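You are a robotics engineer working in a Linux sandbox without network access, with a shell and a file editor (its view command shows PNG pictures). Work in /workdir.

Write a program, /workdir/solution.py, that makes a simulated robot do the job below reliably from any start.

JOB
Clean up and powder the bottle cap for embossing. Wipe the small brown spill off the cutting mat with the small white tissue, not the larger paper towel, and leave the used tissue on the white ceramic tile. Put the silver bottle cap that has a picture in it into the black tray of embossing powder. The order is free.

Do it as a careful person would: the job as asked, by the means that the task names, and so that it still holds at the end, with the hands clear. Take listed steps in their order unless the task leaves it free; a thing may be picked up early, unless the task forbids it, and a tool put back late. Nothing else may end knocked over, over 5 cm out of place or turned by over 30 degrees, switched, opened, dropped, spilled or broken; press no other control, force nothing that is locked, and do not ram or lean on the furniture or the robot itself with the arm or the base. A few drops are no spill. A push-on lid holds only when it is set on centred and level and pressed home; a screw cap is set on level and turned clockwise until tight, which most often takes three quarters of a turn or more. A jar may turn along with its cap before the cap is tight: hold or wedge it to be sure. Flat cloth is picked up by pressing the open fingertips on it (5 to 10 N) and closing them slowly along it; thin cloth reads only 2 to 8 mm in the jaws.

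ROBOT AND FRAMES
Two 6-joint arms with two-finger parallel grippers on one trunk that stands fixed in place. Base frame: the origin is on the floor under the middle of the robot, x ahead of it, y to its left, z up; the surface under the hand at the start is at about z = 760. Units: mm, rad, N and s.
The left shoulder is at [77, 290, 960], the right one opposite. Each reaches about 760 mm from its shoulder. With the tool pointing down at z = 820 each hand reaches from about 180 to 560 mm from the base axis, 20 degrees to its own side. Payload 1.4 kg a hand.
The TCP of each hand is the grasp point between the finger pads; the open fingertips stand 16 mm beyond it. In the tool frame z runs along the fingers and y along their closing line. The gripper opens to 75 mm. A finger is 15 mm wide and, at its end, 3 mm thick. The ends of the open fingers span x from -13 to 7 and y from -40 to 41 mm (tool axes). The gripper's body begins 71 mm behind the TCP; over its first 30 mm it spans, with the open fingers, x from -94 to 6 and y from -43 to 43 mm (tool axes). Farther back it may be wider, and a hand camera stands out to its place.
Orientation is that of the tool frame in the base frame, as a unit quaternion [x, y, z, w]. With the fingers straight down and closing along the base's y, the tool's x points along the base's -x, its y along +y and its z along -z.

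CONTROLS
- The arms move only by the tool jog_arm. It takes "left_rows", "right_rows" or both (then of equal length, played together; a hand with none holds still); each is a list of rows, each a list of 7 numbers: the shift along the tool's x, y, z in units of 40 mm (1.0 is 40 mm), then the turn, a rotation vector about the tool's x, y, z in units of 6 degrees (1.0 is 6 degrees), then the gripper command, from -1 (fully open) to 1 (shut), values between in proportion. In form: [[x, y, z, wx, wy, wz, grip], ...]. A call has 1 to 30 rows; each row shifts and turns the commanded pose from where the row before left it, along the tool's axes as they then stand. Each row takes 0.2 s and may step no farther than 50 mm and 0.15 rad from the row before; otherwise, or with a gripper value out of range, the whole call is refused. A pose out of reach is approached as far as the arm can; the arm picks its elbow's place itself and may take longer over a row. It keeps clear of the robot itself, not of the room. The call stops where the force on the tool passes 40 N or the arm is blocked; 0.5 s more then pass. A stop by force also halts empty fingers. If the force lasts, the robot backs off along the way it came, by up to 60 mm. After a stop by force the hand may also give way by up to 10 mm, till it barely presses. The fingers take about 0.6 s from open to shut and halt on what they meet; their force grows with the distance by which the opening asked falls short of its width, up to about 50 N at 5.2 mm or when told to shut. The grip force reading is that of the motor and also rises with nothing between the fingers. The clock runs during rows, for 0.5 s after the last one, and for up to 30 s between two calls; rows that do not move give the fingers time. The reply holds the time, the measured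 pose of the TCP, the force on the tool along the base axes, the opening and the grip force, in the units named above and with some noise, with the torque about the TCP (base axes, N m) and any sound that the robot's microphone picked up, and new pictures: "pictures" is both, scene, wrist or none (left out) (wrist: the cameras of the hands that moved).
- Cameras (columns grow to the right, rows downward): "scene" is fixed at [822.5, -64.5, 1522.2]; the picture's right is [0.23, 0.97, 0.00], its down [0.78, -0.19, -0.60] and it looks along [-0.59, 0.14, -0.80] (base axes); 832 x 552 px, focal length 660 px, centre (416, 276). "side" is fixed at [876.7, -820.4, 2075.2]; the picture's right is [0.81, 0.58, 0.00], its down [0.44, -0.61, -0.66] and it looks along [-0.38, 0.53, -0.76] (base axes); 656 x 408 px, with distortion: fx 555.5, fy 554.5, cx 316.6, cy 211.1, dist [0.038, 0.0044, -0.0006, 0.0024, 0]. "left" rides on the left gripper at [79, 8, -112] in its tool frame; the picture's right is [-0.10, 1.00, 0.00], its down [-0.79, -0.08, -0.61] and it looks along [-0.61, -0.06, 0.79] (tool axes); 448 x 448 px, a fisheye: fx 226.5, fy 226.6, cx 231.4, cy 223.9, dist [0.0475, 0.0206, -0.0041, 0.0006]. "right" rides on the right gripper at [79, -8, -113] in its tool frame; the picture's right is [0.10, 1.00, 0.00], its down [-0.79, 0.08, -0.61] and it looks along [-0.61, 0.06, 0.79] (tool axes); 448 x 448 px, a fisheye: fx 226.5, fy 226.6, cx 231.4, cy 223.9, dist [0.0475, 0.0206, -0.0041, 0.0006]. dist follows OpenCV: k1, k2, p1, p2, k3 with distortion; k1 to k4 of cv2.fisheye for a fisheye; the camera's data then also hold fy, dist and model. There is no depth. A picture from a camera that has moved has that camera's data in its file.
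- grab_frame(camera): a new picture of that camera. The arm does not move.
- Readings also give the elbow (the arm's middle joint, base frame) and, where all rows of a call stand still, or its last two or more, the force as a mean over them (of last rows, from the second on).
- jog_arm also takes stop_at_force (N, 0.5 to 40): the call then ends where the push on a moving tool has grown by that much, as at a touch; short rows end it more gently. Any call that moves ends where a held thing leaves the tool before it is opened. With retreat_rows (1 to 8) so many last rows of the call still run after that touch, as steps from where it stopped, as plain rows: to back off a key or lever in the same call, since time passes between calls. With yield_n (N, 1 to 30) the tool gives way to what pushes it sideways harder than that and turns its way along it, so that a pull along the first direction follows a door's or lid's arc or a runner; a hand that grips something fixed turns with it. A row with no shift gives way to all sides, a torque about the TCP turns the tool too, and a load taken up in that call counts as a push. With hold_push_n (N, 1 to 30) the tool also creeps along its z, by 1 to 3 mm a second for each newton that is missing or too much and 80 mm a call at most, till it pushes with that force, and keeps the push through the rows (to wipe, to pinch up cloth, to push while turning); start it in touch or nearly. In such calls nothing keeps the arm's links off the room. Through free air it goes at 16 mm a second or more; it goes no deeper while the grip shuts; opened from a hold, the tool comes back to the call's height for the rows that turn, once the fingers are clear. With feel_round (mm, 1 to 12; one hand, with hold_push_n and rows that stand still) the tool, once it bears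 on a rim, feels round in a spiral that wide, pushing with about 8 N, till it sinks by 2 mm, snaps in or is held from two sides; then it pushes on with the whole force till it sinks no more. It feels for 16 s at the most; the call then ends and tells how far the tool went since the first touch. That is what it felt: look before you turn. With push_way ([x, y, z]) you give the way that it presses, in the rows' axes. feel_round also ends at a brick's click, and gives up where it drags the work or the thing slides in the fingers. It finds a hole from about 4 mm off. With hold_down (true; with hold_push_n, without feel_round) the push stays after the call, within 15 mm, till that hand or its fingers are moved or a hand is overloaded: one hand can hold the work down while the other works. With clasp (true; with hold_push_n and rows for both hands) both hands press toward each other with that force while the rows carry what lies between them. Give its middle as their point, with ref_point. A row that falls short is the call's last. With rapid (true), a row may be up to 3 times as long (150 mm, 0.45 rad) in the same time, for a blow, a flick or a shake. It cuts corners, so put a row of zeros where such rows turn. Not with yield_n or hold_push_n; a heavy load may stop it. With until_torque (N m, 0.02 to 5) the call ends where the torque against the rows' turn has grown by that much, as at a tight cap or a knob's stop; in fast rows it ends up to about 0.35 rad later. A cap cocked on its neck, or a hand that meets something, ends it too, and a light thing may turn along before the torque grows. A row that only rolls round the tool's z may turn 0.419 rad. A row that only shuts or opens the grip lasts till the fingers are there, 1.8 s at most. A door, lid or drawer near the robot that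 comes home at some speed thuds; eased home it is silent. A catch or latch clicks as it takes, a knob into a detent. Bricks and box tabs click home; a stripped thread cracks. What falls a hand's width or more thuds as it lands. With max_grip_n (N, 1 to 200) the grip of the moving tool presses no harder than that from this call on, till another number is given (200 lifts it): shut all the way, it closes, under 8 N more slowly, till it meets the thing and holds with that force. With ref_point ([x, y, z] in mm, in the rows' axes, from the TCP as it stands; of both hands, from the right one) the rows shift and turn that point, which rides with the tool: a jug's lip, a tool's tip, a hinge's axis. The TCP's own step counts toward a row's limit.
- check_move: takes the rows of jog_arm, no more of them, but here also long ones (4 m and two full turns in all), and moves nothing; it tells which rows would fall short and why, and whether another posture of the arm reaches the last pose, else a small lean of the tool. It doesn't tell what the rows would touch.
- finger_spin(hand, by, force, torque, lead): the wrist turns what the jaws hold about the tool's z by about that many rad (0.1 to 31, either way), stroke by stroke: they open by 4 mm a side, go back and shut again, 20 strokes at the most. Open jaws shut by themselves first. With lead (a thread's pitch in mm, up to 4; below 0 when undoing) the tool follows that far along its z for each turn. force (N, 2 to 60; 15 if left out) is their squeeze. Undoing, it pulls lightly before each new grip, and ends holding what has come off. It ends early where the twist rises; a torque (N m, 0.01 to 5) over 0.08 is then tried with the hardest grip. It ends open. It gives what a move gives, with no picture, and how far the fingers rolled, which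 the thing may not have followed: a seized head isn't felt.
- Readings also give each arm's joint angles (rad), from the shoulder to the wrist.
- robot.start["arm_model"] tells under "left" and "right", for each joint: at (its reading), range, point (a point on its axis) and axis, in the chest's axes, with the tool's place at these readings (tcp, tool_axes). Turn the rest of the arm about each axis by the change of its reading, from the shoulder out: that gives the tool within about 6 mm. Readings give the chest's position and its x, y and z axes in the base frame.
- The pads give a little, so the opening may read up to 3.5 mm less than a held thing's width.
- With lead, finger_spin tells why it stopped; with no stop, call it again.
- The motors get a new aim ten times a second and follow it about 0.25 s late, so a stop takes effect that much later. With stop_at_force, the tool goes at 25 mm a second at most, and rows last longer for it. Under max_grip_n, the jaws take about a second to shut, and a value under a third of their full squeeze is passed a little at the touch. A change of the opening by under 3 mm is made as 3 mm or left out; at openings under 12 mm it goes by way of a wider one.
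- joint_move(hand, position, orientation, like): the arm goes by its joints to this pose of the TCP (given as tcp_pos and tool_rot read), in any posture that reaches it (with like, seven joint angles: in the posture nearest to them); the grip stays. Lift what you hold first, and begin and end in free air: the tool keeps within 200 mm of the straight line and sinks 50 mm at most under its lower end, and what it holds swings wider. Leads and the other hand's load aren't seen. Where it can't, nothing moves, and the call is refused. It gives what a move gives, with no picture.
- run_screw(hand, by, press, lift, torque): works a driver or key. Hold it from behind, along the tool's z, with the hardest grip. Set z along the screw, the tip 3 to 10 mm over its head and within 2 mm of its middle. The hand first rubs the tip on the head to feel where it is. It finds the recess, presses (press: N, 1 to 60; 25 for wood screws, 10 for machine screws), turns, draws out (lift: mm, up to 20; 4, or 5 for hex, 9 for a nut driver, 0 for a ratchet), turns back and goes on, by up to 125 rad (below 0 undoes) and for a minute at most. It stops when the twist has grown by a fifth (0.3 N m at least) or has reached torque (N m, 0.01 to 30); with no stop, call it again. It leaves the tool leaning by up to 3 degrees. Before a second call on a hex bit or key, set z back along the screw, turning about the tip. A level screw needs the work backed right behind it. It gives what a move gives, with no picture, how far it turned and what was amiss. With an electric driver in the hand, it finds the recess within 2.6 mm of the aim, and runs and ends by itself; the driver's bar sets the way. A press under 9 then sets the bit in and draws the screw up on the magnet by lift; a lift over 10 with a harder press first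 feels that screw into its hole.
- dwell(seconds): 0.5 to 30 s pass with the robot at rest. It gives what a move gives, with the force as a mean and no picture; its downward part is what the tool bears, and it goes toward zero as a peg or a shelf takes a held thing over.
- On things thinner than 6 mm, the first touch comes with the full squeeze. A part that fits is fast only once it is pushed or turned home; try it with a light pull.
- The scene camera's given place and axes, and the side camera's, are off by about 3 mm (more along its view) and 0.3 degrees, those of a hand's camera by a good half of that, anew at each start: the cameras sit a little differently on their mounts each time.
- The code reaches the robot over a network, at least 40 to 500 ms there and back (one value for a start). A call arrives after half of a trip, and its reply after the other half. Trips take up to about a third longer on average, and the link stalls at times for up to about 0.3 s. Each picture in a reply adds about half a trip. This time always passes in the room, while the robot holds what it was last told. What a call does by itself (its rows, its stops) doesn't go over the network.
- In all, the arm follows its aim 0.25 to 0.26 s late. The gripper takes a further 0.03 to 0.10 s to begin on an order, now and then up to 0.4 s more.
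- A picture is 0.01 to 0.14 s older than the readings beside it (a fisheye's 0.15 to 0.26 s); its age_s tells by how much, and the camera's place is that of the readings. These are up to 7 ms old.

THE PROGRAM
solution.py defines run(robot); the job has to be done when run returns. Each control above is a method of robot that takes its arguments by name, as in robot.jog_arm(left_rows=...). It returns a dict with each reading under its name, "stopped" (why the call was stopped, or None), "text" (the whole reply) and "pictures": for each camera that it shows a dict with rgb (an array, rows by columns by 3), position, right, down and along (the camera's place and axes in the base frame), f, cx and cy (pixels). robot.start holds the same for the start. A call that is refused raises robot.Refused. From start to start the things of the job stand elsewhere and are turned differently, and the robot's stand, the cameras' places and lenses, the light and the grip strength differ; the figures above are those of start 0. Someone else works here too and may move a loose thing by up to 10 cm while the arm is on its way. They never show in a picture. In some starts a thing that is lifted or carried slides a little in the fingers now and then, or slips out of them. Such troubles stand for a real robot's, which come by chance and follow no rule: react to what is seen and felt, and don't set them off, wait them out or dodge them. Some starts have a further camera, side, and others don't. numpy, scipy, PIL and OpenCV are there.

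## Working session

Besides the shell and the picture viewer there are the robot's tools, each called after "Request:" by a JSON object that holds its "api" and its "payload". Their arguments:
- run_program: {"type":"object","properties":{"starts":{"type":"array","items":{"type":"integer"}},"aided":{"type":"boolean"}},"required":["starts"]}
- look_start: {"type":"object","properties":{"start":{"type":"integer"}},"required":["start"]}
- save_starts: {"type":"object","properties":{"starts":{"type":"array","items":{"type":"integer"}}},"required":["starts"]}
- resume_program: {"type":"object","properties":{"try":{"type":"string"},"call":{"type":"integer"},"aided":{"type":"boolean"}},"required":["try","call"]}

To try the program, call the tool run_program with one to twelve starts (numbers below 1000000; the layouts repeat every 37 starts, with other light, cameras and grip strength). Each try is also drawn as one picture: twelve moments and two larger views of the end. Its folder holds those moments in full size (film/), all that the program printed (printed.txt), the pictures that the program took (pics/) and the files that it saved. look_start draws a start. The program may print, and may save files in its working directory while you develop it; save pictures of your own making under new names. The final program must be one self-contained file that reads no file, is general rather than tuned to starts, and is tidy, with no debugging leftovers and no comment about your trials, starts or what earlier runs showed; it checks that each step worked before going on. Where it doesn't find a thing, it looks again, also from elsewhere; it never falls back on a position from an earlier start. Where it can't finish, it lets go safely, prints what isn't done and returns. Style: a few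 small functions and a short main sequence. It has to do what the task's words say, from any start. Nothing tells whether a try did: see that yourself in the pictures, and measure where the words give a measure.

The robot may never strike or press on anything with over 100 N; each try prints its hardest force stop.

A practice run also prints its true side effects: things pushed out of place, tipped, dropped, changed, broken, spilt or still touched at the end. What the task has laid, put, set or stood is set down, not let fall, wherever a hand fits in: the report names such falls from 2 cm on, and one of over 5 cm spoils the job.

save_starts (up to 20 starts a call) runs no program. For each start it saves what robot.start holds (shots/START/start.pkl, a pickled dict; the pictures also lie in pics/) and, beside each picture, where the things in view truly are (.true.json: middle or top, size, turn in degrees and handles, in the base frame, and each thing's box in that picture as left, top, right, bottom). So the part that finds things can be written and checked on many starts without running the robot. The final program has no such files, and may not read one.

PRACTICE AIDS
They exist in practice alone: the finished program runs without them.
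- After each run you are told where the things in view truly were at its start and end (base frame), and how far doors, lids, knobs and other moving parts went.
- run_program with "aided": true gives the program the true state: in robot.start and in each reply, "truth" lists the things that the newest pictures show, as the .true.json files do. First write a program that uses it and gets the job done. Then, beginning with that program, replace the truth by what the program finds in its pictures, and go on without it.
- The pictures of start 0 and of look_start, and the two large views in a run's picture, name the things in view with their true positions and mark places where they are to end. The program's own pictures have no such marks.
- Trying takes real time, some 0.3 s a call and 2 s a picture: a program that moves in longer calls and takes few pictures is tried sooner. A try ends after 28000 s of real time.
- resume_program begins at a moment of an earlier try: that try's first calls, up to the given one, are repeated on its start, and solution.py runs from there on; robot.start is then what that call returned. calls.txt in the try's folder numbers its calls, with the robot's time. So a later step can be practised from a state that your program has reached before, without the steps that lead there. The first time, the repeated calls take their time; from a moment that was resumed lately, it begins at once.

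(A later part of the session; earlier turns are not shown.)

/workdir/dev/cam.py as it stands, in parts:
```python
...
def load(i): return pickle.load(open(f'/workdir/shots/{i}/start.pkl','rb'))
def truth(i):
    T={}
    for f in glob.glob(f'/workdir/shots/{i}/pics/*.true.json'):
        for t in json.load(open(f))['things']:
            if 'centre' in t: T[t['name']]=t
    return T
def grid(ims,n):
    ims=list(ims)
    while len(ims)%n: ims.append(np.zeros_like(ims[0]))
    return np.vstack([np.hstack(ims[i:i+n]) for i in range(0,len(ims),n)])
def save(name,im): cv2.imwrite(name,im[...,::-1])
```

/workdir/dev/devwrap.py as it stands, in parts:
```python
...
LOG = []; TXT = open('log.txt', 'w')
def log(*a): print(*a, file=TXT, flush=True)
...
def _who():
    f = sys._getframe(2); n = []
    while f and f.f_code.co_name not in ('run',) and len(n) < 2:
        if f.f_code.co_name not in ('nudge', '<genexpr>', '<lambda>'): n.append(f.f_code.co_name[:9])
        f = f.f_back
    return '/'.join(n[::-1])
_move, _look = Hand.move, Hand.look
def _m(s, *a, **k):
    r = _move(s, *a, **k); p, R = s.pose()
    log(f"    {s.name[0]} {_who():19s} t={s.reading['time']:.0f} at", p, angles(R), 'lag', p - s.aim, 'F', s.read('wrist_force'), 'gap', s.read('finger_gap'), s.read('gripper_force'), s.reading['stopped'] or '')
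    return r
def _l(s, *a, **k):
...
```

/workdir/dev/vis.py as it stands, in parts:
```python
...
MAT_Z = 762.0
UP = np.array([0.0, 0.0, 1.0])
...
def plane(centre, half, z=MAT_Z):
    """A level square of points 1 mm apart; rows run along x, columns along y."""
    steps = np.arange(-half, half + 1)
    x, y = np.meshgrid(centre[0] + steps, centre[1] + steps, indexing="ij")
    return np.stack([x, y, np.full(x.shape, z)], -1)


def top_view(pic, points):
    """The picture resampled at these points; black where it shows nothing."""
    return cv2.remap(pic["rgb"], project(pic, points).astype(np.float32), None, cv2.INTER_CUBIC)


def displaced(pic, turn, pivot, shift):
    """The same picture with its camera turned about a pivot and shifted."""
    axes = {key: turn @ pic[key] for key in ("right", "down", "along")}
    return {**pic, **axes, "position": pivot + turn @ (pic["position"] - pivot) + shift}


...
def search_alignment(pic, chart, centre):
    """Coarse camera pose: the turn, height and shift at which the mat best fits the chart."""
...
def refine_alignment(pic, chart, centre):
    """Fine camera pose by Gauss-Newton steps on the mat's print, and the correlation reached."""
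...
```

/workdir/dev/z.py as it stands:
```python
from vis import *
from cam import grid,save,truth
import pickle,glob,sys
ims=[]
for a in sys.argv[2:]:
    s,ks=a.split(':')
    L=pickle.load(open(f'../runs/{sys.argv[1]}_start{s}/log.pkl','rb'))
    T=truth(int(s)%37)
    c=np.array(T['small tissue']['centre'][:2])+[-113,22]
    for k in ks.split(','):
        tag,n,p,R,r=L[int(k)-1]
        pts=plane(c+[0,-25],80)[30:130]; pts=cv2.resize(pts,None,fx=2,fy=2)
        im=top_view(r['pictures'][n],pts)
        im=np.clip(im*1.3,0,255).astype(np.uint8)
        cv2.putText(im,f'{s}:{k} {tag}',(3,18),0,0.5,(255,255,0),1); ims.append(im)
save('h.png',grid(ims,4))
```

View /workdir/dev/h.png

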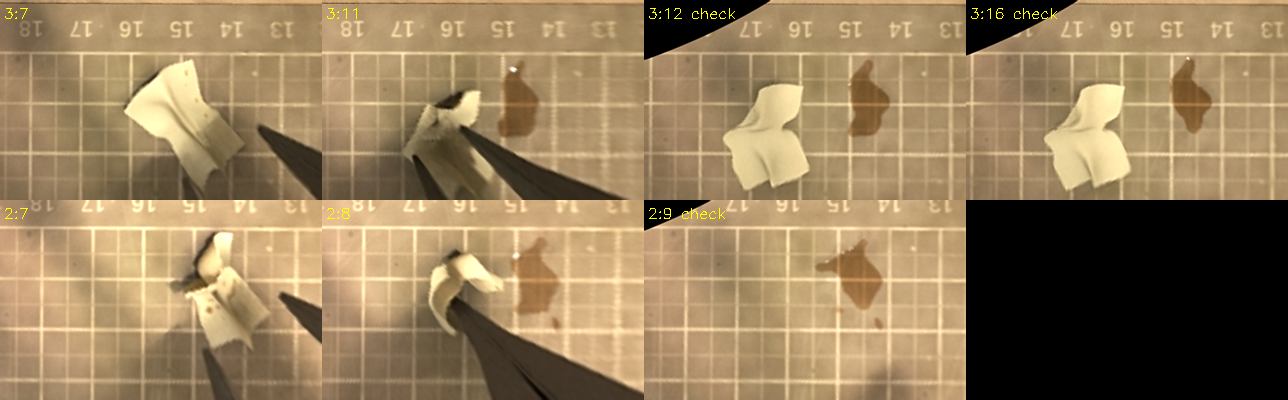

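```bash
cd /workdir/dev; python - <<'E'
from cam import *
import numpy as np
np.set_printoptions(precision=0,suppress=True,linewidth=200)
print(json.dumps(truth(0)['powder tray'])[:400]); print(json.dumps(truth(0)['picture bottle cap'])[:300])
L=np.array([60,300]);Rb=np.array([60,-300])
for i in range(37):
    s=load(i);T=truth(i)
    c=np.array(T['picture bottle cap']['centre'][:2]); t=T['powder tray']; tc=np.array(t['centre'][:2]); ti=np.array(T['small tissue']['centre'][:2])
    a=np.radians(t.get('turn',t.get('yaw',0)) or 0)
    sz=np.array(t['size'][:2]); d=c-tc; q=np.abs([d@[np.cos(a),np.sin(a)],d@[-np.sin(a),np.cos(a)]])-sz/2
    print(i,'cap',c,'L%.0f R%.0f'%(np.hypot(*(c-L)),np.hypot(*(c-Rb))),'tray',tc,'L%.0f'%np.hypot(*(tc-L)),'gapTray %.0f'%np.hypot(*np.maximum(q,0)),'cap-tissue',c-ti,'cam',np.array(s['pictures']['scene']['position']),'side' in s['pictures'])
E
```

```text
{"name": "powder tray", "centre": [466.0, 165.0, 783.0], "size": [170.0, 125.0, 42.0], "yaw": -1.0, "tilt": 0, "foot_top_z": [762.0, 804.0], "box": [229, 175, 317, 264]}
{"name": "picture bottle cap", "centre": [523.0, 26.0, 764.0], "size": [33.0, 33.0, 4.0], "yaw": -7.0, "tilt": 0, "foot_top_z": [762.0, 766.0], "box": [193, 232, 209, 245]}
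0 cap [523.  26.] L538 R566 tray [466. 165.] L428 gapTray 75 cap-tissue [-42.  65.] cam [ 822.  -64. 1522.] True
1 cap [564.  98.] L543 R642 tray [473. 301.] L413 gapTray 160 cap-tissue [ -1. 137.] cam [ 969. -440. 1748.] True
2 cap [526. 105.] L505 R617 tray [482. 269.] L423 gapTray 106 cap-tissue [-39. 144.] cam [ 767.  322. 1586.] True
3 cap [569.  52.] L566 R619 tray [494. 290.] L434 gapTray 182 cap-tissue [ 4. 91.] cam [ 582. -462. 1461.] True
4 cap [618. -24.] L645 R623 tray [542. 111.] L518 gapTray 61 cap-tissue [  3. 115.] cam [ 858.  105. 1546.] True
5 cap [ 550. -178.] L685 R505 tray [529. 149.] L493 gapTray 243 cap-tissue [-15. -39.] cam [ 828.  -80. 1586.] True
6 cap [574. -75.] L636 R561 tray [469. 235.] L414 gapTray 232 cap-tissue [  9. -37.] cam [ 882.    6. 1553.] True
7 cap [548. -15.] L581 R565 tray [463. 224.] L410 gapTray 157 cap-tissue [-17.  74.] cam [ 875.  260. 1474.] True
8 cap [535.  70.] L528 R602 tray [470. 241.] L414 gapTray 95 cap-tissue [-30. 159.] cam [ 718.  562. 1445.] True
9 cap [ 538. -173.] L672 R495 tray [493. 101.] L477 gapTray 186 cap-tissue [-27. -34.] cam [ 800.  159. 1562.] True
10 cap [ 545. -175.] L679 R501 tray [473. 168.] L434 gapTray 251 cap-tissue [-20. -36.] cam [ 818. -144. 1584.] True
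11 cap [525.  86.] L512 R604 tray [537. 297.] L477 gapTray 145 cap-tissue [-90. 125.] cam [ 846. -360. 1402.] True
12 cap [483.  54.] L489 R552 tray [455. 223.] L402 gapTray 74 cap-tissue [-82. 143.] cam [ 861.  173. 1517.] True
13 cap [509. -43.] L565 R517 tray [481. 161.] L443 gapTray 103 cap-tissue [-56.  96.] cam [ 828.   42. 1556.] True
14 cap [ 597. -179.] L720 R550 tray [573. 163.] L531 gapTray 258 cap-tissue [-18. -40.] cam [ 941.  748. 1649.] True
15 cap [469.  56.] L476 R542 tray [493. 248.] L436 gapTray 119 cap-tissue [-96. 145.] cam [ 755. -802. 1579.] True
16 cap [620. -13.] L642 R629 tray [543. 204.] L492 gapTray 152 cap-tissue [  5. 126.] cam [ 828.  306. 1547.] True
17 cap [542. -31.] L585 R552 tray [486. 194.] L439 gapTray 128 cap-tissue [-23.  58.] cam [ 295. -621. 1376.] True
18 cap [570.  95.] L550 R645 tray [515. 244.] L458 gapTray 56 cap-tissue [  5. 134.] cam [ 418. -538. 1433.] True
19 cap [537. -95.] L619 R519 tray [471.  67.] L472 gapTray 83 cap-tissue [-28.  44.] cam [ 708.  250. 1551.] True
20 cap [588.  39.] L589 R627 tray [529. 246.] L472 gapTray 121 cap-tissue [-27. 128.] cam [ 913.  204. 1527.] True
21 cap [569.  36.] L573 R610 tray [498. 207.] L448 gapTray 81 cap-tissue [  4. 125.] cam [ 787. -425. 1388.] True
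22 cap [544. -73.] L611 R535 tray [510.  82.] L500 gapTray 70 cap-tissue [-21.  66.] cam [ 936. -603. 1703.] True
23 cap [576. -32.] L614 R581 tray [493. 211.] L442 gapTray 155 cap-tissue [11. 57.] cam [ 865.  339. 1465.] True
24 cap [465.  45.] L479 R532 tray [482. 238.] L427 gapTray 105 cap-tissue [-100.  134.] cam [ 506. -469. 1515.] True
25 cap [583.  15.] L596 R611 tray [542. 156.] L503 gapTray 43 cap-tissue [-32.  54.] cam [ 998. -529. 1676.] True
26 cap [604. -70.] L658 R591 tray [552. 197.] L503 gapTray 186 cap-tissue [-11.  69.] cam [ 656. -692. 1804.] True
27 cap [626. -45.] L663 R621 tray [524. 200.] L475 gapTray 177 cap-tissue [11. 44.] cam [ 720.  436. 1538.] True
28 cap [507.  18.] L529 R549 tray [473. 198.] L425 gapTray 120 cap-tissue [-58. 107.] cam [  65.  660. 1377.] True
29 cap [568. -38.] L610 R572 tray [476. 124.] L452 gapTray 112 cap-tissue [ 3. 51.] cam [ 819.  453. 1346.] True
30 cap [620. -84.] L679 R600 tray [529.  77.] L519 gapTray 82 cap-tissue [ 5. 55.] cam [ 898. -468. 1336.] True
31 cap [532. -38.] L581 R540 tray [514. 139.] L482 gapTray 113 cap-tissue [-33.  51.] cam [ 833.  469. 1831.] True
32 cap [457.  64.] L462 R539 tray [490. 258.] L432 gapTray 111 cap-tissue [-108.  103.] cam [ 352.  773. 1372.] True
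33 cap [480.  20.] L505 R528 tray [493. 225.] L439 gapTray 100 cap-tissue [-85. 109.] cam [ 250.  763. 1337.] True
34 cap [532. -17.] L569 R550 tray [526. 197.] L477 gapTray 109 cap-tissue [-83. 122.] cam [ 848. -139. 1569.] True
35 cap [537.   7.] L560 R567 tray [488. 189.] L442 gapTray 85 cap-tissue [-28.  46.] cam [ 810.  227. 1532.] True
36 cap [560. -45.] L607 R561 tray [475. 180.] L432 gapTray 177 cap-tissue [-5. 94.] cam [ 738.  204. 1596.] True
```

```bash
cd /workdir/dev; cp p_hand.py p_hand_old.py; cp p_det.py p_det_old.py
cat > p_hand.py <<'E'


# ---------------------------------------------------------------- moving a hand

TIP = np.array([6.0, 0.0, 16.0])


class Trouble(Exception):
    """A step has not worked."""


def tool_frame(yaw, lean):
    """Fingers down, leaning away along the heading `yaw`, with a level closing line (degrees)."""
    return Rotation.from_euler("ZY", [yaw, 180 - lean], degrees=True).as_matrix()


def apart(a, b):
    return np.hypot(*(a - b)[:2])


class Hand:
    """One arm, steered by the point between its fingertips, in the frame of the chart."""

    def __init__(self, robot, name):
        self.robot, self.name, self.reading = robot, name, robot.start
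        self.base = np.array(robot.start["arm_model"][name]["point"][0]) + robot.start["chest position"]
        self.chart, self.aligned, self.parked = None, False, False
        self.turn_error, self.shift_error = np.eye(3), np.zeros(3)
        self.aim, self.aim_frame = self.pose()
        self.gap, self.held = 75.0, None

    def read(self, key):
        return np.array(self.reading[f"{self.name}_{key}"], float)

    def pose(self):
        frame = self.turn_error @ Rotation.from_quat(self.read("tool_rot")).as_matrix()
        return self.read("tcp_pos") + self.shift_error + frame @ TIP, frame

    @property
    def tip(self):
        return self.pose()[0]

    def frame_for(self, point, twist=0.0):
        """The most upright tool frame in which the arm reaches the point without being stretched."""
        x, y, _ = point - self.base
        lean = np.interp(np.hypot(x, y), [545, 590, 635, 655], [20, 30, 40, 45])
        return tool_frame(np.degrees(np.arctan2(y, x)) + twist, lean)

    def move(self, point=None, frame=None, gap=None, step=25.0, rows=1, rest=0, **options):
        """Take the command to this pose and opening along a straight line."""
        point = self.aim if point is None else np.asarray(point, float)
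        frame = self.aim_frame if frame is None else frame
        gap = self.gap if gap is None else gap
        turn = Rotation.from_matrix(self.aim_frame.T @ frame).as_rotvec()
        count = int(np.ceil(max(np.linalg.norm(point - self.aim) / step, np.linalg.norm(turn) / 0.09, rows)))
        swing = TIP - Rotation.from_rotvec(turn / count).apply(TIP)
        plan = []
        for i, opening in enumerate(np.linspace(self.gap, gap, count + 1)[1:]):
            axes = self.aim_frame @ Rotation.from_rotvec(turn * i / count).as_matrix()
            shift = axes.T @ (point - self.aim) / count + swing
            plan.append([*shift / 40, *np.degrees(turn) / count / 6, 1 - opening / 37.5])
        plan = np.array(plan + [[0] * 6 + plan[-1][6:]] * rest).tolist()
        self.aim, self.aim_frame, self.gap, self.parked = point, frame, gap, False
        for first in range(0, len(plan), 30):
            self.reading = self.robot.jog_arm(**{f"{self.name}_rows": plan[first:first + 30]}, **options)
            if self.reading["stopped"] or np.linalg.norm(self.tip - self.aim) > 45:
                self.aim, self.aim_frame = self.pose()
                self.check_hold()
                raise Trouble(f"the {self.name} arm was held up: {self.reading['stopped'] or 'out of reach'}")
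        self.check_hold()

    def check_hold(self):
        if self.held and self.read("finger_gap") < self.held.thinnest:
            name, self.held = self.held.name, None
            raise Trouble(f"the {name} is not in the fingers")

    def settle(self, point, frame=None, within=np.inf):
        """Move the command by what the hand lacks of this pose, which takes up the joints' lag."""
        for _ in range(4):
            tip, now = self.pose()
            self.move(self.aim + point - tip, None if frame is None else frame @ now.T @ self.aim_frame, step=8)
            if np.linalg.norm(self.tip - point) < within:
                break

    def travel(self, point, height, **options):
        """Rise clear of everything on the table, then go to this height over the point."""
        goal = np.append(point[:2], MAT_Z + height)
        if self.tip[2] < MAT_Z + CLEAR:
            self.move(np.append(self.aim[:2], MAT_Z + CLEAR + 8), step=10)
        self.move(goal, self.frame_for(goal), step=15 if self.held else 25, **options)

    def park(self):
        """Out to the arm's own side, clear of the other arm and of the cameras' view."""
        if not self.parked:
            self.travel(self.base + [220, 150 * np.sign(self.base[1]), 0], 200)
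            self.parked = True

    def press(self, surface, depth):
        """Go down till the fingertips rest on a surface at about this height and the command is `depth` beyond."""
        free_lag = (self.tip - self.aim)[2]
        way = UP + 0.3 * np.cross(self.aim_frame[:, 1], UP)
        for _ in range(8):
            pressed = (self.tip - self.aim)[2] - free_lag
            if pressed > depth - 1.5 and (self.tip[2] < surface + 5 or pressed > 24):
                break
            self.move(self.aim - max(depth + 1 - pressed, 5) * way, step=5, rest=1)
        if abs(self.tip[2] - surface) > 14:
            raise Trouble(f"the {self.name} hand did not come down where it should")

    def look(self):
        """A picture of the hand's camera; laying it over the chart tells where the hand truly is."""
        raw = self.robot.grab_frame(camera=self.name)["pictures"][self.name]
        tcp = self.read("tcp_pos")
        pic = displaced(raw, self.turn_error, tcp, self.shift_error)
        centre = np.append((pic["position"] + self.tip)[:2] / 2, MAT_Z)
        fitted, match = refine_alignment(pic if self.aligned else search_alignment(pic, self.chart, centre), self.chart, centre)
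        self.match = match
        if match < 0.6:
            return pic
        turn = Rotation.align_vectors(*([p[key] for key in ("right", "down", "along")] for p in (fitted, raw)))[0].as_matrix()
        shift = fitted["position"] + turn @ (tcp - raw["position"]) - tcp
        self.aim, self.aim_frame = self.aim + shift - self.shift_error, turn @ self.turn_error.T @ self.aim_frame
        self.turn_error, self.shift_error, self.aligned = turn, shift, True
        return fitted
E
cat > p_head.py <<'E'
from types import SimpleNamespace
TILE_Z = 767.0
POWDER_Z = 769.0
CLEAR = 62.0
E
cat > m1.py <<'E'


def stain(pic, centre):
    """How much brown lies on the mat around a place, and where its middle is."""
    points = plane(centre, 45)
    red, _, blue = cv2.split(cv2.GaussianBlur(np.log(top_view(pic, points) + 4.0), (0, 0), 1.5))
    brown = red - blue - np.median(red - blue)
    brown *= (brown > 0.09) & (red < np.median(red) + 0.05) & (np.linalg.norm(points - centre, axis=-1) < 42)
    return brown.sum(), (np.tensordot(brown, points, 2) + centre) / (brown.sum() + 1)


TISSUE = SimpleNamespace(name="tissue", find=find_tissue, opening=24, thinnest=0.6, thickest=12)
CAP = SimpleNamespace(name="cap", find=find_cap, opening=46, thinnest=24, thickest=37)
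MIDDLE = np.array([480.0, 30.0, MAT_Z])
LOOKOUTS = [(500, -90), (490, 130), (380, -150), (400, 260), (580, 0)]


def choose(hands, point, left_reach=0):
    left, right = hands
    near = apart(point, left.base)
    hand, other = (left, right) if near < left_reach or 640 < apart(point, right.base) > near else (right, left)
    other.park()
    return hand


def views(hands):
    robot = hands[0].robot
    for hand in hands:
        hand.park()
    for camera in ("scene", "side"):
        if camera in robot.start["pictures"]:
            yield robot.grab_frame(camera=camera)["pictures"][camera]
    for x, y in LOOKOUTS:
        point = np.array([x, y, MAT_Z])
        hand = choose(hands, point, 500)
        hand.travel(point, 130)
        yield hand.look()


def locate(hands, find, left_reach):
    for pic in views(hands):
        guess = find(pic, MIDDLE, 330)
        if guess:
            hand = choose(hands, guess.at, left_reach)
            hand.travel(guess.at + 50 * (hand.base - guess.at) / apart(hand.base, guess.at), 120)
            found = find(hand.look(), guess.at, 130)
            if found:
                return found.at
    raise Trouble(f"{find.__name__} failed")


def pick(hands, thing, left_reach):
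    at = locate(hands, thing.find, left_reach)
    hand = choose(hands, at, left_reach)
    hand.travel(at, 75, gap=thing.opening)
    frame = hand.frame_for(at)
    for height in (55, 34):
        hand.settle(at + height * UP, frame)
        found = thing.find(hand.look(), at, 40)
        log('found', found and found.at - at)
        if found: at = found.at
    at = np.append(at[:2], MAT_Z)
    hand.settle(at + 18 * UP, frame); hand.look()
    hand.settle(at + 8 * UP, frame, within=3); hand.look()
    hand.settle(at + 4 * UP, frame)
    hand.press(MAT_Z, 18); hand.look(); log('target', at)
    hand.move(gap=0, rows=12, rest=2, max_grip_n=20); hand.look()
    hand.held = thing
    hand.move(hand.aim + 45 * UP, step=8); hand.look()
    return hand


def wipe(hand, spill, amount):
    at = spill
    for _ in range(3):
        hand.travel(at, CLEAR)
        frame = hand.frame_for(at)
        hand.settle(at + 25 * UP, frame); hand.look()
        hand.settle(at + 9 * UP, frame, within=3)
        hand.settle(at + 2 * UP, frame)
        hand.robot.dwell(seconds=15)
        start = hand.aim
        for side in (20, -20, 20, -20, 0):
            hand.move(start + side * frame[:, 1], step=4)
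        hand.robot.dwell(seconds=8)
        hand.travel(spill + 25 * np.cross(frame[:, 1], UP), 80)
        left, at = stain(hand.look(), spill)
        log('RES', left, amount, left / amount, at - spill)
        if left < 0.35 * amount:
            return
    raise Trouble("wipe")


def put(hand, find, at, surface):
    hand.travel(at, CLEAR + 3)
    for _ in range(2):
        found = find(hand.look(), at, 130)
        log('found', found and found.at - at)
        if found: at = found.at
        hand.settle(np.append(at[:2], MAT_Z + CLEAR), hand.frame_for(at))
    set_down(hand, np.append(at[:2], surface))


def set_down(hand, at):
    hand.settle(at + 25 * UP); hand.settle(at + 8 * UP); hand.look()
    hand.press(at[2], 12); hand.look()
    opening, hand.held = hand.held.opening + 4, None
    hand.move(gap=opening, rows=1, rest=2); hand.look()
    hand.move(hand.aim + 45 * UP, step=8); hand.look()
    hand.travel(at, 90); hand.look()


def run(robot):
    hands = [Hand(robot, name) for name in ("left", "right")]
    chart = next(views(hands))
    for hand in hands:
        hand.chart = chart
    LOG.append(('chart', 'scene', None, None, {'pictures': {'scene': chart}}))
    tile = locate(hands, find_tile, 0)
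    spill = locate(hands, find_spill, 0)
    amount, _ = stain(hands[1].look(), spill)
    hand = pick(hands, TISSUE, 0)
    wipe(hand, spill, amount)
    put(hand, find_tile, tile, TILE_Z)
    tray = locate(hands, find_tray, 700)
    hand = pick(hands, CAP, 570)
    if hand is hands[1]:
        spot = spill + [45, 45, 0]
        hand.travel(spot, CLEAR); hand.look(); set_down(hand, spot)
        hand = pick(hands, CAP, 700)
    put(hand, find_tray, tray, POWDER_Z)
    LOG.append(('end', 'scene', None, None, {'pictures': {'scene': next(views(hands))}}))
E
python - <<'E'
s=open('devwrap.py').read()
s=s.replace("""    r = _move(s, *a, **k); p, R = s.pose()
    log(""","""    try: return _move(s, *a, **k)
    finally: _ml(s)
def _ml(s):
    p, R = s.pose()
    log(""").replace("s.reading['stopped'] or '')\n    return r","s.reading['stopped'] or '', *[v for k, v in s.reading.items() if 'reach' in k or 'short' in k or 'sound' in k or 'clear' in k])")
s=s.replace("('nudge', '<genexpr>', '<lambda>')","('nudge', '_m', 'settle', '<genexpr>', '<lambda>')")
open('devwrap.py','w').write(s)
E
cat vis.py p_head.py p_det.py p_hand.py m1.py devwrap.py > ../solution.py; python -c "import ast;ast.parse(open('../solution.py').read())"
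```

```text
(no output)
```

Request:
{"api": "run_program", "payload": {"starts": [0,5,25]}}

```text
start 0: the program crashed; ended at 191 s after 78 calls; force stops 0; side effects: wipe is still touched; picture: runs/015_start0/film.png
truly, at the start (base frame, mm): small tissue middle [565.0, -39.0, 763.0], its own corners [[529.0, -29.0, 762.0], [546.0, -71.0, 762.0], [601.0, -49.0, 762.0], [585.0, -7.0, 762.0]], 100% lying open; ceramic tile top [300.0, -100.0, 767.0], turned -93.0 degrees; picture bottle cap middle [523.0, 26.0, 764.0], turned -7.0 degrees; powder tray middle [466.0, 165.0, 783.0], turned -1.0 degrees; ceramic tile middle [300.0, -100.0, 763.0], turned -90.0 degrees; punch lever middle [588.0, -222.0, 797.0], turned to -0.0 degrees (shut 0.0, open 14.0); circle punch middle [583.0, -193.0, 787.0], turned 78.0 degrees; tweezers middle [478.0, -408.0, 764.0], turned 0.0 degrees; tweezers leaf middle [480.0, -414.0, 764.0], turned to -0.0 degrees (shut 0.0, open 5.0); blank bottle cap middle [637.0, -222.0, 776.0], turned -90.0 degrees; ink pad lid middle [662.0, 2.0, 775.0], turned 59.0 degrees; embossing ink pad middle [662.0, 2.0, 768.0], turned 59.0 degrees; wooden block middle [670.0, -236.0, 768.0], turned -12.0 degrees
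truly, at the end (base frame, mm): small tissue middle [469.0, -2.0, 846.0], its own corners [[458.0, -2.0, 843.0], [461.0, -16.0, 841.0], [484.0, 5.0, 844.0], [475.0, 12.0, 843.0]], 20% lying open; ceramic tile top [300.0, -100.0, 767.0], turned -93.0 degrees; picture bottle cap middle [523.0, 26.0, 764.0], turned -7.0 degrees; powder tray middle [466.0, 165.0, 783.0], turned -1.0 degrees; ink pad lid middle [662.0, 2.0, 775.0], turned 59.0 degrees; embossing ink pad middle [662.0, 2.0, 768.0], turned 59.0 degrees; ceramic tile middle [300.0, -100.0, 763.0], turned -90.0 degrees; circle punch middle [583.0, -193.0, 787.0], turned 78.0 degrees; cutting mat middle [701.0, 0.0, 761.0], turned -90.0 degrees; punch lever middle [588.0, -222.0, 797.0], turned to -0.0 degrees (shut 0.0, open 14.0); lighter safety switch middle [728.0, -73.0, 772.0], slid to 0.0 (shut 0.0, open 5.0); blank bottle cap middle [637.0, -222.0, 776.0], turned -90.0 degrees; utility lighter middle [802.0, -78.0, 772.0], turned -90.0 degrees; wooden block middle [670.0, -236.0, 768.0], turned -12.0 degrees; paper towel middle [779.0, -30.0, 762.0], its own corners [[796.0, 50.0, 762.0], [704.0, -64.0, 762.0], [762.0, -110.0, 762.0], [853.0, 4.0, 762.0]], 100% lying open; lighter trigger middle [773.0, -84.0, 773.0], slid to -0.0 (shut 0.0, open 8.0)
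truly, parts that move: punch lever turns from 0 (shut) to 14 (open) degrees: -0 at the start, -0 to -0 on the way, -0 at the end; tweezers leaf turns from 0 (shut) to 5 (open) degrees: -0 at the start, -0 to -0 on the way, -0 at the end; heat tool switch slides from 0 (shut) to 12 (open) mm: 0 at the start, 0 to 0 on the way, 0 at the end; lighter trigger slides from 0 (shut) to 8 (open) mm: -0 at the start, -0 to -0 on the way, -0 at the end; lighter safety switch slides from 0 (shut) to 5 (open) mm: 0 at the start, 0 to 0 on the way, 0 at the end
Traceback (most recent call last):
  File "solution.py", line 466, in run
    try: _run(robot)
         ~~~~^^^^^^^
  File "solution.py", line 425, in run
    wipe(hand, spill, amount)
    ~~~~^^^^^^^^^^^^^^^^^^^^^
  File "solution.py", line 393, in wipe
    raise Trouble("wipe")
<run_path>.Trouble: wipe

start 5: the program crashed; ended at 192 s after 78 calls; force stops 0; side effects: wipe is still touched; picture: runs/015_start5/film.png
truly, at the start (base frame, mm): small tissue middle [565.0, -139.0, 763.0], its own corners [[529.0, -129.0, 762.0], [546.0, -171.0, 762.0], [601.0, -149.0, 762.0], [585.0, -107.0, 762.0]], 100% lying open; ceramic tile top [300.0, -200.0, 767.0], turned -93.0 degrees; picture bottle cap middle [550.0, -178.0, 764.0], turned 56.0 degrees; powder tray middle [529.0, 149.0, 783.0], turned 95.0 degrees; ceramic tile middle [300.0, -200.0, 763.0], turned -90.0 degrees; punch lever middle [588.0, -322.0, 797.0], turned to -0.0 degrees (shut 0.0, open 14.0); circle punch middle [583.0, -293.0, 787.0], turned 78.0 degrees; teaspoon middle [502.0, 370.0, 768.0], turned 0.0 degrees
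truly, at the end (base frame, mm): small tissue middle [481.0, -112.0, 848.0], its own corners [[465.0, -120.0, 843.0], [479.0, -125.0, 845.0], [498.0, -113.0, 849.0], [496.0, -97.0, 848.0]], 18% lying open; ceramic tile top [300.0, -200.0, 767.0], turned -93.0 degrees; picture bottle cap middle [550.0, -178.0, 764.0], turned 56.0 degrees; powder tray middle [529.0, 149.0, 783.0], turned 95.0 degrees; ink pad lid middle [662.0, -98.0, 775.0], turned 59.0 degrees; embossing ink pad middle [662.0, -98.0, 768.0], turned 59.0 degrees; circle punch middle [583.0, -293.0, 787.0], turned 78.0 degrees; ceramic tile middle [300.0, -200.0, 763.0], turned -90.0 degrees; punch lever middle [588.0, -322.0, 797.0], turned to -0.0 degrees (shut 0.0, open 14.0); cutting mat middle [701.0, -100.0, 761.0], turned -90.0 degrees; lighter safety switch middle [728.0, -173.0, 772.0], slid to 0.0 (shut 0.0, open 5.0); blank bottle cap middle [637.0, -322.0, 776.0], turned -90.0 degrees; sorting dish middle [490.0, 500.0, 777.0], turned -90.0 degrees; utility lighter middle [802.0, -178.0, 772.0], turned -90.0 degrees; wooden block middle [670.0, -336.0, 768.0], turned -12.0 degrees; paper towel middle [779.0, -130.0, 762.0], its own corners [[796.0, -50.0, 762.0], [704.0, -164.0, 762.0], [761.0, -210.0, 762.0], [853.0, -96.0, 762.0]], 100% lying open
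truly, parts that move: punch lever turns from 0 (shut) to 14 (open) degrees: -0 at the start, -0 to -0 on the way, -0 at the end; tweezers leaf turns from 0 (shut) to 5 (open) degrees: -0 at the start, -0 to -0 on the way, -0 at the end; lighter safety switch slides from 0 (shut) to 5 (open) mm: 0 at the start, 0 to 0 on the way, 0 at the end
Traceback (most recent call last):
  File "solution.py", line 466, in run
    try: _run(robot)
         ~~~~^^^^^^^
  File "solution.py", line 425, in run
    wipe(hand, spill, amount)
    ~~~~^^^^^^^^^^^^^^^^^^^^^
  File "solution.py", line 393, in wipe
    raise Trouble("wipe")
<run_path>.Trouble: wipe

start 25: the program crashed; ended at 58 s after 23 calls; force stops 0; side effects: none; picture: runs/015_start25/film.png
truly, at the start (base frame, mm): small tissue middle [615.0, -39.0, 763.0], its own corners [[579.0, -29.0, 762.0], [596.0, -71.0, 762.0], [651.0, -49.0, 762.0], [635.0, -7.0, 762.0]], 100% lying open; ceramic tile top [350.0, -100.0, 767.0], turned -93.0 degrees; picture bottle cap middle [583.0, 15.0, 764.0], turned -45.0 degrees; powder tray middle [542.0, 156.0, 783.0], turned 137.0 degrees; ceramic tile middle [350.0, -100.0, 763.0], turned -90.0 degrees; punch lever middle [638.0, -222.0, 797.0], turned to -0.0 degrees (shut 0.0, open 14.0); circle punch middle [633.0, -193.0, 787.0], turned 78.0 degrees; tweezers middle [528.0, -408.0, 764.0], turned 0.0 degrees; tweezers leaf middle [530.0, -414.0, 764.0], turned to -0.0 degrees (shut 0.0, open 5.0)
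truly, at the end (base frame, mm): small tissue middle [615.0, -39.0, 763.0], its own corners [[579.0, -29.0, 762.0], [596.0, -71.0, 762.0], [651.0, -49.0, 762.0], [635.0, -7.0, 762.0]], 100% lying open; ceramic tile top [350.0, -100.0, 767.0], turned -93.0 degrees; picture bottle cap middle [583.0, 15.0, 764.0], turned -45.0 degrees; powder tray middle [542.0, 156.0, 783.0], turned 137.0 degrees; ink pad lid middle [712.0, 2.0, 775.0], turned 59.0 degrees; embossing ink pad middle [712.0, 2.0, 768.0], turned 59.0 degrees; circle punch middle [633.0, -193.0, 787.0], turned 78.0 degrees; cutting mat middle [751.0, 0.0, 761.0], turned -90.0 degrees; punch lever middle [638.0, -222.0, 797.0], turned to -0.0 degrees (shut 0.0, open 14.0); lighter safety switch middle [778.0, -73.0, 772.0], slid to 0.0 (shut 0.0, open 5.0); blank bottle cap middle [687.0, -222.0, 776.0], turned -90.0 degrees; utility lighter middle [852.0, -78.0, 772.0], turned -90.0 degrees; ceramic tile middle [350.0, -100.0, 763.0], turned -90.0 degrees; lighter trigger middle [823.0, -84.0, 773.0], slid to -0.0 (shut 0.0, open 8.0); paper towel middle [829.0, -30.0, 762.0], its own corners [[846.0, 50.0, 762.0], [754.0, -64.0, 762.0], [812.0, -110.0, 762.0], [903.0, 4.0, 762.0]], 100% lying open; wooden block middle [720.0, -236.0, 768.0], turned -12.0 degrees
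truly, parts that move: punch lever turns from 0 (shut) to 14 (open) degrees: -0 at the start, -0 to -0 on the way, -0 at the end; tweezers leaf turns from 0 (shut) to 5 (open) degrees: -0 at the start, -0 to -0 on the way, -0 at the end; lighter safety switch slides from 0 (shut) to 5 (open) mm: 0 at the start, 0 to 0 on the way, 0 at the end; lighter trigger slides from 0 (shut) to 8 (open) mm: -0 at the start, -0 to -0 on the way, -0 at the end; heat tool switch slides from 0 (shut) to 12 (open) mm: 0 at the start, 0 to 0 on the way, 0 at the end
Traceback (most recent call last):
  File "solution.py", line 466, in run
    try: _run(robot)
         ~~~~^^^^^^^
  File "solution.py", line 421, in run
    tile = locate(hands, find_tile, 0)
  File "solution.py", line 351, in locate
    raise Trouble(f"{find.__name__} failed")
<run_path>.Trouble: find_tile failed
```

```bash
cd /workdir/dev; grep -h RES ../runs/015_start*/log.txt; cut -c1-150 ../runs/015_start25/log.txt | grep -v '^  [F ]*File\|^    [a-z]*[ :][a-z_]*[(=]' | head -24; cat > full.py <<'E'
from cam import *
import sys
ims=[]
for a in sys.argv[2:]:
    s,ks=a.split(':')
    L=pickle.load(open(f'../runs/{sys.argv[1]}_start{s}/log.pkl','rb'))
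    for k in ks.split(','):
        tag,n,p,R,r=L[int(k)-1]
        im=r['pictures'][n]['rgb']
        im=cv2.resize(im,(416,276)) if n in('scene','side') else im[20:296,16:432].copy()
        cv2.putText(im,f'{s}:{k} {tag}',(3,18),0,0.5,(255,255,0),1); ims.append(im)
save('h.png',grid(ims,3))
E
python full.py 015 25:1,2,3,4,5,6; cp h.png h2.png; grep '^#' ../runs/015_start0/log.txt | cut -c1-40 | tr '\n' ' '
```

```text
RES 204.3575281947827 520.5343433731098 0.39259182568152445 [ 1.7  2.  -0. ]
RES 212.93317351955645 520.5343433731098 0.40906652218128425 [-1.4  1.9 -0. ]
RES 205.29160472014064 520.5343433731098 0.3943862827375278 [-3.6  2.  -0. ]
RES 202.05589930280485 434.18589540053813 0.46536725730440304 [-13.1  -5.5  -0. ]
RES 215.4120211994048 434.18589540053813 0.49612855572078496 [-11.2  -5.2  -0. ]
RES 226.71814803437195 434.18589540053813 0.5221683855603453 [-9.4 -4.8  0. ]
    l park/travel         t=3 at [275.7 447.2 960.9] [34.2 19.7  0.1] lag [-4.3 -2.8 -1.1] F [-1.4 -2.5 -1. ] gap 75.0 0.0 
    r park/travel         t=6 at [ 278.3 -448.1  964. ] [-34.5  20.   -0. ] lag [-1.7  1.9  2. ] F [ 1.8 -1.4  2.7] gap 75.0 0.0 
    r locate/travel       t=10 at [ 304.4 -129.2  881. ] [34.4 19.6 -0. ] lag [-3.6 -2.1 -1. ] F [-5.2 -4.4 -1.6] gap 75.0 0.1 
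#2  r locate              look at [ 304.4 -129.2  881. ] [34.4 19.6 -0. ] match 0.43 err [0. 0. 0.] [0. 0. 0.]
    r views/travel        t=16 at [500.6 -86.5 895.7] [26.1 20.5  0.1] lag [0.6 3.5 3.7] F [-11.2  -4.4  -2.4] gap 75.0 0.0 
#3  r locate/views        look at [498.8 -82.4 898.1] [26.2 19.9 -1. ] match 0.89 err [-1.8  4.5  2.4] [-1.3  0.   0.1]
    r park/travel         t=26 at [ 278.  -449.2  949.5] [-34.3  19.5  -0. ] lag [ -2.    0.8 -12.5] F [ 2.5 -1.4  0.1] gap 75.0 0.2 
    l views/travel        t=30 at [491.7 132.2 895.2] [-20.8  20.6   0. ] lag [1.7 2.2 3.2] F [-9.5  3.9 -1.8] gap 75.0 0.1 
#4  l locate/views        look at [496.1 144.7 886.5] [-19.9  18.2  -4.2] match 0.81 err [ 5.5 13.4 -8.8] [-3.1  3.7  0.9]
    l park/travel         t=38 at [278.5 447.6 960.1] [34.5 19.1  0.3] lag [-1.5 -2.4 -1.9] F [ 0.9 -0.1 -2.7] gap 75.0 0.1 
    r views/travel        t=42 at [ 377.6 -151.2  889.3] [24.6 19.8 -0.1] lag [-2.4 -1.2 -2.7] F [-5.4 -4.1 -0.6] gap 75.0 0.2 
#5  r locate/views        look at [ 377.6 -151.2  889.3] [24.6 19.8 -0.1] match 0.50 err [-1.8  4.5  2.4] [-1.3  0.   0.1]
    r locate/travel       t=44 at [ 308.9 -124.8  878.3] [35.1 19.4 -0.1] lag [ 0.6 -1.3 -3.7] F [5.3 3.1 1.1] gap 75.0 0.1 
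#6  r locate              look at [ 308.9 -124.8  878.3] [35.1 19.4 -0.1] match 0.43 err [-1.8  4.5  2.4] [-1.3  0.   0.1]
    r park/travel         t=47 at [ 276.8 -450.3  950.9] [-34.   20.2  -0.1] lag [ -3.2  -0.3 -11.1] F [-2.6  2.4 -2.9] gap 75.0 0.1 
    l views/travel        t=50 at [398.3 261.5 893.4] [-6.1 19.5  0.1] lag [-1.7  1.5  1.4] F [-3.6  1.2 -0.9] gap 75.0 0.1 
#7  l locate/views        look at [392.7 259.1 898.6] [-6.  21.8  0.6] match 0.67 err [-0.8 11.  -3.7] [-2.9  1.4  0.9]
    l park/travel         t=53 at [283.1 448.4 964.1] [34.1 19.6  0.1] lag [ 3.1 -1.6  2.1] F [ 3.4  0.5 -0.5] gap 75.0 0.1 
    r views/travel        t=58 at [584.6   0.1 900.2] [29.4 33.4  0.1] lag [4.6 0.1 8.2] F [-9.5 -4.8 -1.1] gap 75.0 0.1 
#8  r locate/views        look at [584.7  -3.6 899.9] [28.9 33.7 -0.1] match 0.85 err [-1.8  0.8  2.1] [-1.3 -0.3 -0.4]
Traceback (most recent call last):
#2  r locate              look at [ 257. #3  r locate              look at [405.9 #4  r                     look at [406.6 #5  r pick/locate         look at [520.4 #6  r pick                look at [566.  #7  r pick                look at [561.4 #8  r pick                look at [562.4 #9  r pick                look at [564.2 #10 r pick                look at [561.1 #11 r pick                look at [566.2 #12 r pick                look at [547.2 #13 r wipe                look at [452.6 #14 r wipe                look at [469.7 #15 r wipe                look at [453.4 #16 r wipe                look at [468.9 #17 r wipe                look at [449.  #18 r wipe                look at [466.6 
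```

View /workdir/dev/h2.png

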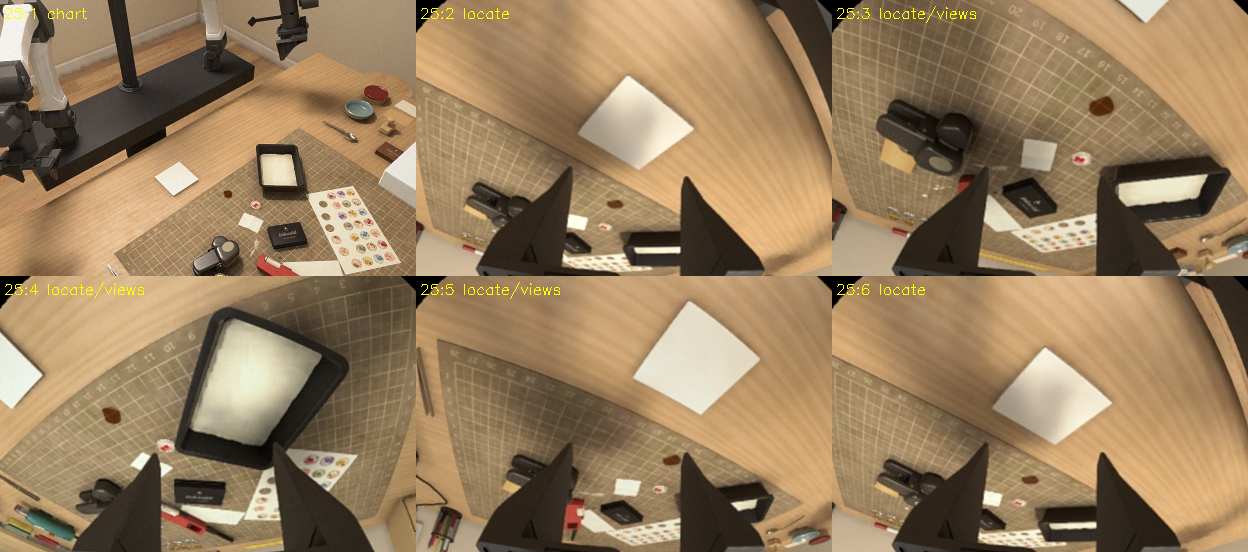

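```bash
cd /workdir/dev; sed -i 's/plane(c+\[0,-25\],80)\[30:130\]/plane(c,55)/; s/fx=2,fy=2/fx=2.5,fy=2.5/' z.py; python z.py 015 0:4,14,16,18 5:4,14,16,18; sed -n '/wipe/p' ../runs/015_start0/log.txt | head -16 | cut -c1-150; grep 'pick' ../runs/015_start0/log.txt | cut -c1-150
```

```text
    r wipe/travel         t=60 at [550.9 -42.3 820.2] [27.8 22.7  0.3] lag [ -3.   -5.  -11.8] F [-0.8 -0.2 -1.6] gap 1.7 21.3 
    r wipe/travel         t=62 at [447.7 -21.1 819.6] [35.8 19.1  0.2] lag [-1.  -3.9 -4.4] F [ 6.3  3.2 -1. ] gap 1.7 21.1 
    r wipe                t=63 at [450.8 -14.7 798.2] [36.1 21.5  0.2] lag [ 1.  -1.3  6.8] F [ 0.5 -0.1  2.1] gap 1.7 21.4 
#13 r wipe                look at [452.6 -15.7 799.5] [35.8 21.9  0. ] match 0.81 err [-1.3 -1.6 -0.7] [-0.5 -1.2  1. ]
    r wipe                t=65 at [446.5 -16.8 769.7] [36.  20.1 -0. ] lag [-1.1 -0.8  5.5] F [-1.1 -1.1  0.8] gap 1.7 20.4 
    r wipe                t=66 at [447.  -17.3 763.9] [36.  19.7 -0.1] lag [-2.8 -0.8  5.3] F [-4.8 -4.4  1.8] gap 1.7 21.2 
    r wipe                t=83 at [439.6  -4.3 764.1] [35.9 19.8 -0.5] lag [ 1.6 -4.   5.5] F [-2.5 -3.5  1.3] gap 1.7 21.2 
    r wipe                t=85 at [458.6 -29.5 763.8] [36.  19.8  0.3] lag [-3.   3.2  5.2] F [-2.3 -0.7  1.9] gap 1.7 21.0 
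    r wipe                t=88 at [440.   -3.1 764.4] [36.  20.  -0.4] lag [ 2.  -2.8  5.8] F [-1.9 -2.6  1.4] gap 1.7 20.7 
    r wipe                t=90 at [459.6 -30.3 763.5] [35.9 20.   0.1] lag [-1.9  2.4  4.9] F [-1.9 -0.6  1.5] gap 1.7 20.9 
    r wipe                t=92 at [452.2 -19.2 764. ] [36.  20.  -0.4] lag [ 2.4 -2.7  5.4] F [ 0.3 -1.   1.9] gap 1.7 20.9 
    r wipe/travel         t=103 at [447.8 -22.  822.9] [36.  18.3 -0.3] lag [-2.  -5.5 -9.1] F [-0.5 -0.7 -2.9] gap 1.7 20.5 
    r wipe/travel         t=104 at [469.2  -6.8 844.2] [36.  20.5 -0.4] lag [ 0.3 -4.2  2.2] F [-10.1  -7.3  -1.7] gap 1.7 20.9 
#14 r wipe                look at [469.7  -5.2 848.5] [36.  21.3 -0.5] match 0.89 err [-1.1 -0.2  3.7] [-0.  -1.9  1.1]
    r wipe/travel         t=105 at [448.6 -19.6 818.6] [36.1 19.4 -0.4] lag [-1.8 -4.4 -5.4] F [-2.6 -3.1 -1.3] gap 1.7 21.1 
    r wipe                t=107 at [453.6 -13.7 799.8] [36.  21.2  0.1] lag [ 1.3 -2.8  7.4] F [2.  1.7 2.4] gap 1.7 21.1 
#5  r pick/locate         look at [520.4 -65.1 885.5] [26.8 20.7 -0.8] match 0.95 err [-1.5 -0.9  0.7] [-0.3 -1.1  1. ]
    r pick/travel         t=37 at [561.6 -42.4 839.8] [27.3 24.9  0.1] lag [-1.4 -4.8  2.8] F [-12.2  -6.2  -0.9] gap 23.7 0.1 
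    r pick                t=39 at [565.6 -36.5 820.6] [27.5 25.7  0. ] lag [ 1.3 -3.7  5.4] F [8.1 4.  1.7] gap 23.7 0.1 
#6  r pick                look at [566.  -37.4 822.1] [27.6 25.6 -0. ] match 0.93 err [-1.  -1.7  2.2] [-0.4 -1.   1.1]
    r pick                t=40 at [562.2 -37.1 796.8] [27.9 24.7 -0. ] lag [ 0.5 -3.3  5.2] F [-7.8 -4.5  0.8] gap 23.7 0.0 
#7  r pick                look at [561.4 -37.3 793.9] [27.9 24.6 -0. ] match 0.91 err [-1.8 -1.8 -0.7] [-0.5 -0.9  1.2]
    r pick                t=41 at [562.5 -37.6 778.2] [27.6 25.2 -0.1] lag [ 0.5 -3.3  3.5] F [ 8.6  4.5 -0.2] gap 23.7 0.0 
#8  r pick                look at [562.4 -37.3 781.7] [27.5 25.  -0.2] match 0.90 err [-1.8 -1.5  2.8] [-0.7 -0.8  1.1]
    r pick                t=43 at [562.5 -37.  772.5] [27.4 25.  -0.2] lag [ 0.5 -2.6  6. ] F [-12.1  -6.7   0.5] gap 23.7 0.0 
#9  r pick                look at [564.2 -36.5 773.5] [27.5 25.7 -0.2] match 0.91 err [-0.3 -1.1  3.7] [-0.4 -1.4  1.1]
    r pick                t=44 at [562.8 -36.9 767.8] [27.6 25.3 -0.2] lag [ 1.2 -1.8  7.9] F [2.9 2.1 0.8] gap 23.7 0.1 
    r pick/press          t=45 at [562.8 -37.  766.5] [27.6 26.4 -0.2] lag [ 6.1  0.8 25.5] F [1.6 0.5 6.6] gap 23.7 0.0 
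#10 r pick                look at [561.1 -37.5 763.1] [27.7 26.  -0.1] match 0.92 err [-1.9 -1.6  0.3] [-0.6 -1.   1.2]
    r pick                t=56 at [566.6 -34.7 763.5] [27.7 27.2  0.2] lag [11.5  3.6 25.8] F [-2.2 -1.5  6.9] gap 1.7 21.1 
#11 r pick                look at [566.2 -33.6 763.7] [27.8 27.3  0.1] match 0.86 err [-2.3 -0.4  0.6] [-0.6 -1.1  1.3]
    r pick                t=58 at [548.  -43.3 768.8] [27.6 22.5  0.1] lag [ -6.6  -6.2 -14.1] F [-0.1  1.  -3.1] gap 1.7 20.8 
#12 r pick                look at [547.2 -43.5 766.4] [27.7 22.2  0.2] match 0.87 err [-3.  -0.6 -1.9] [-0.6 -0.8  1.3]
```

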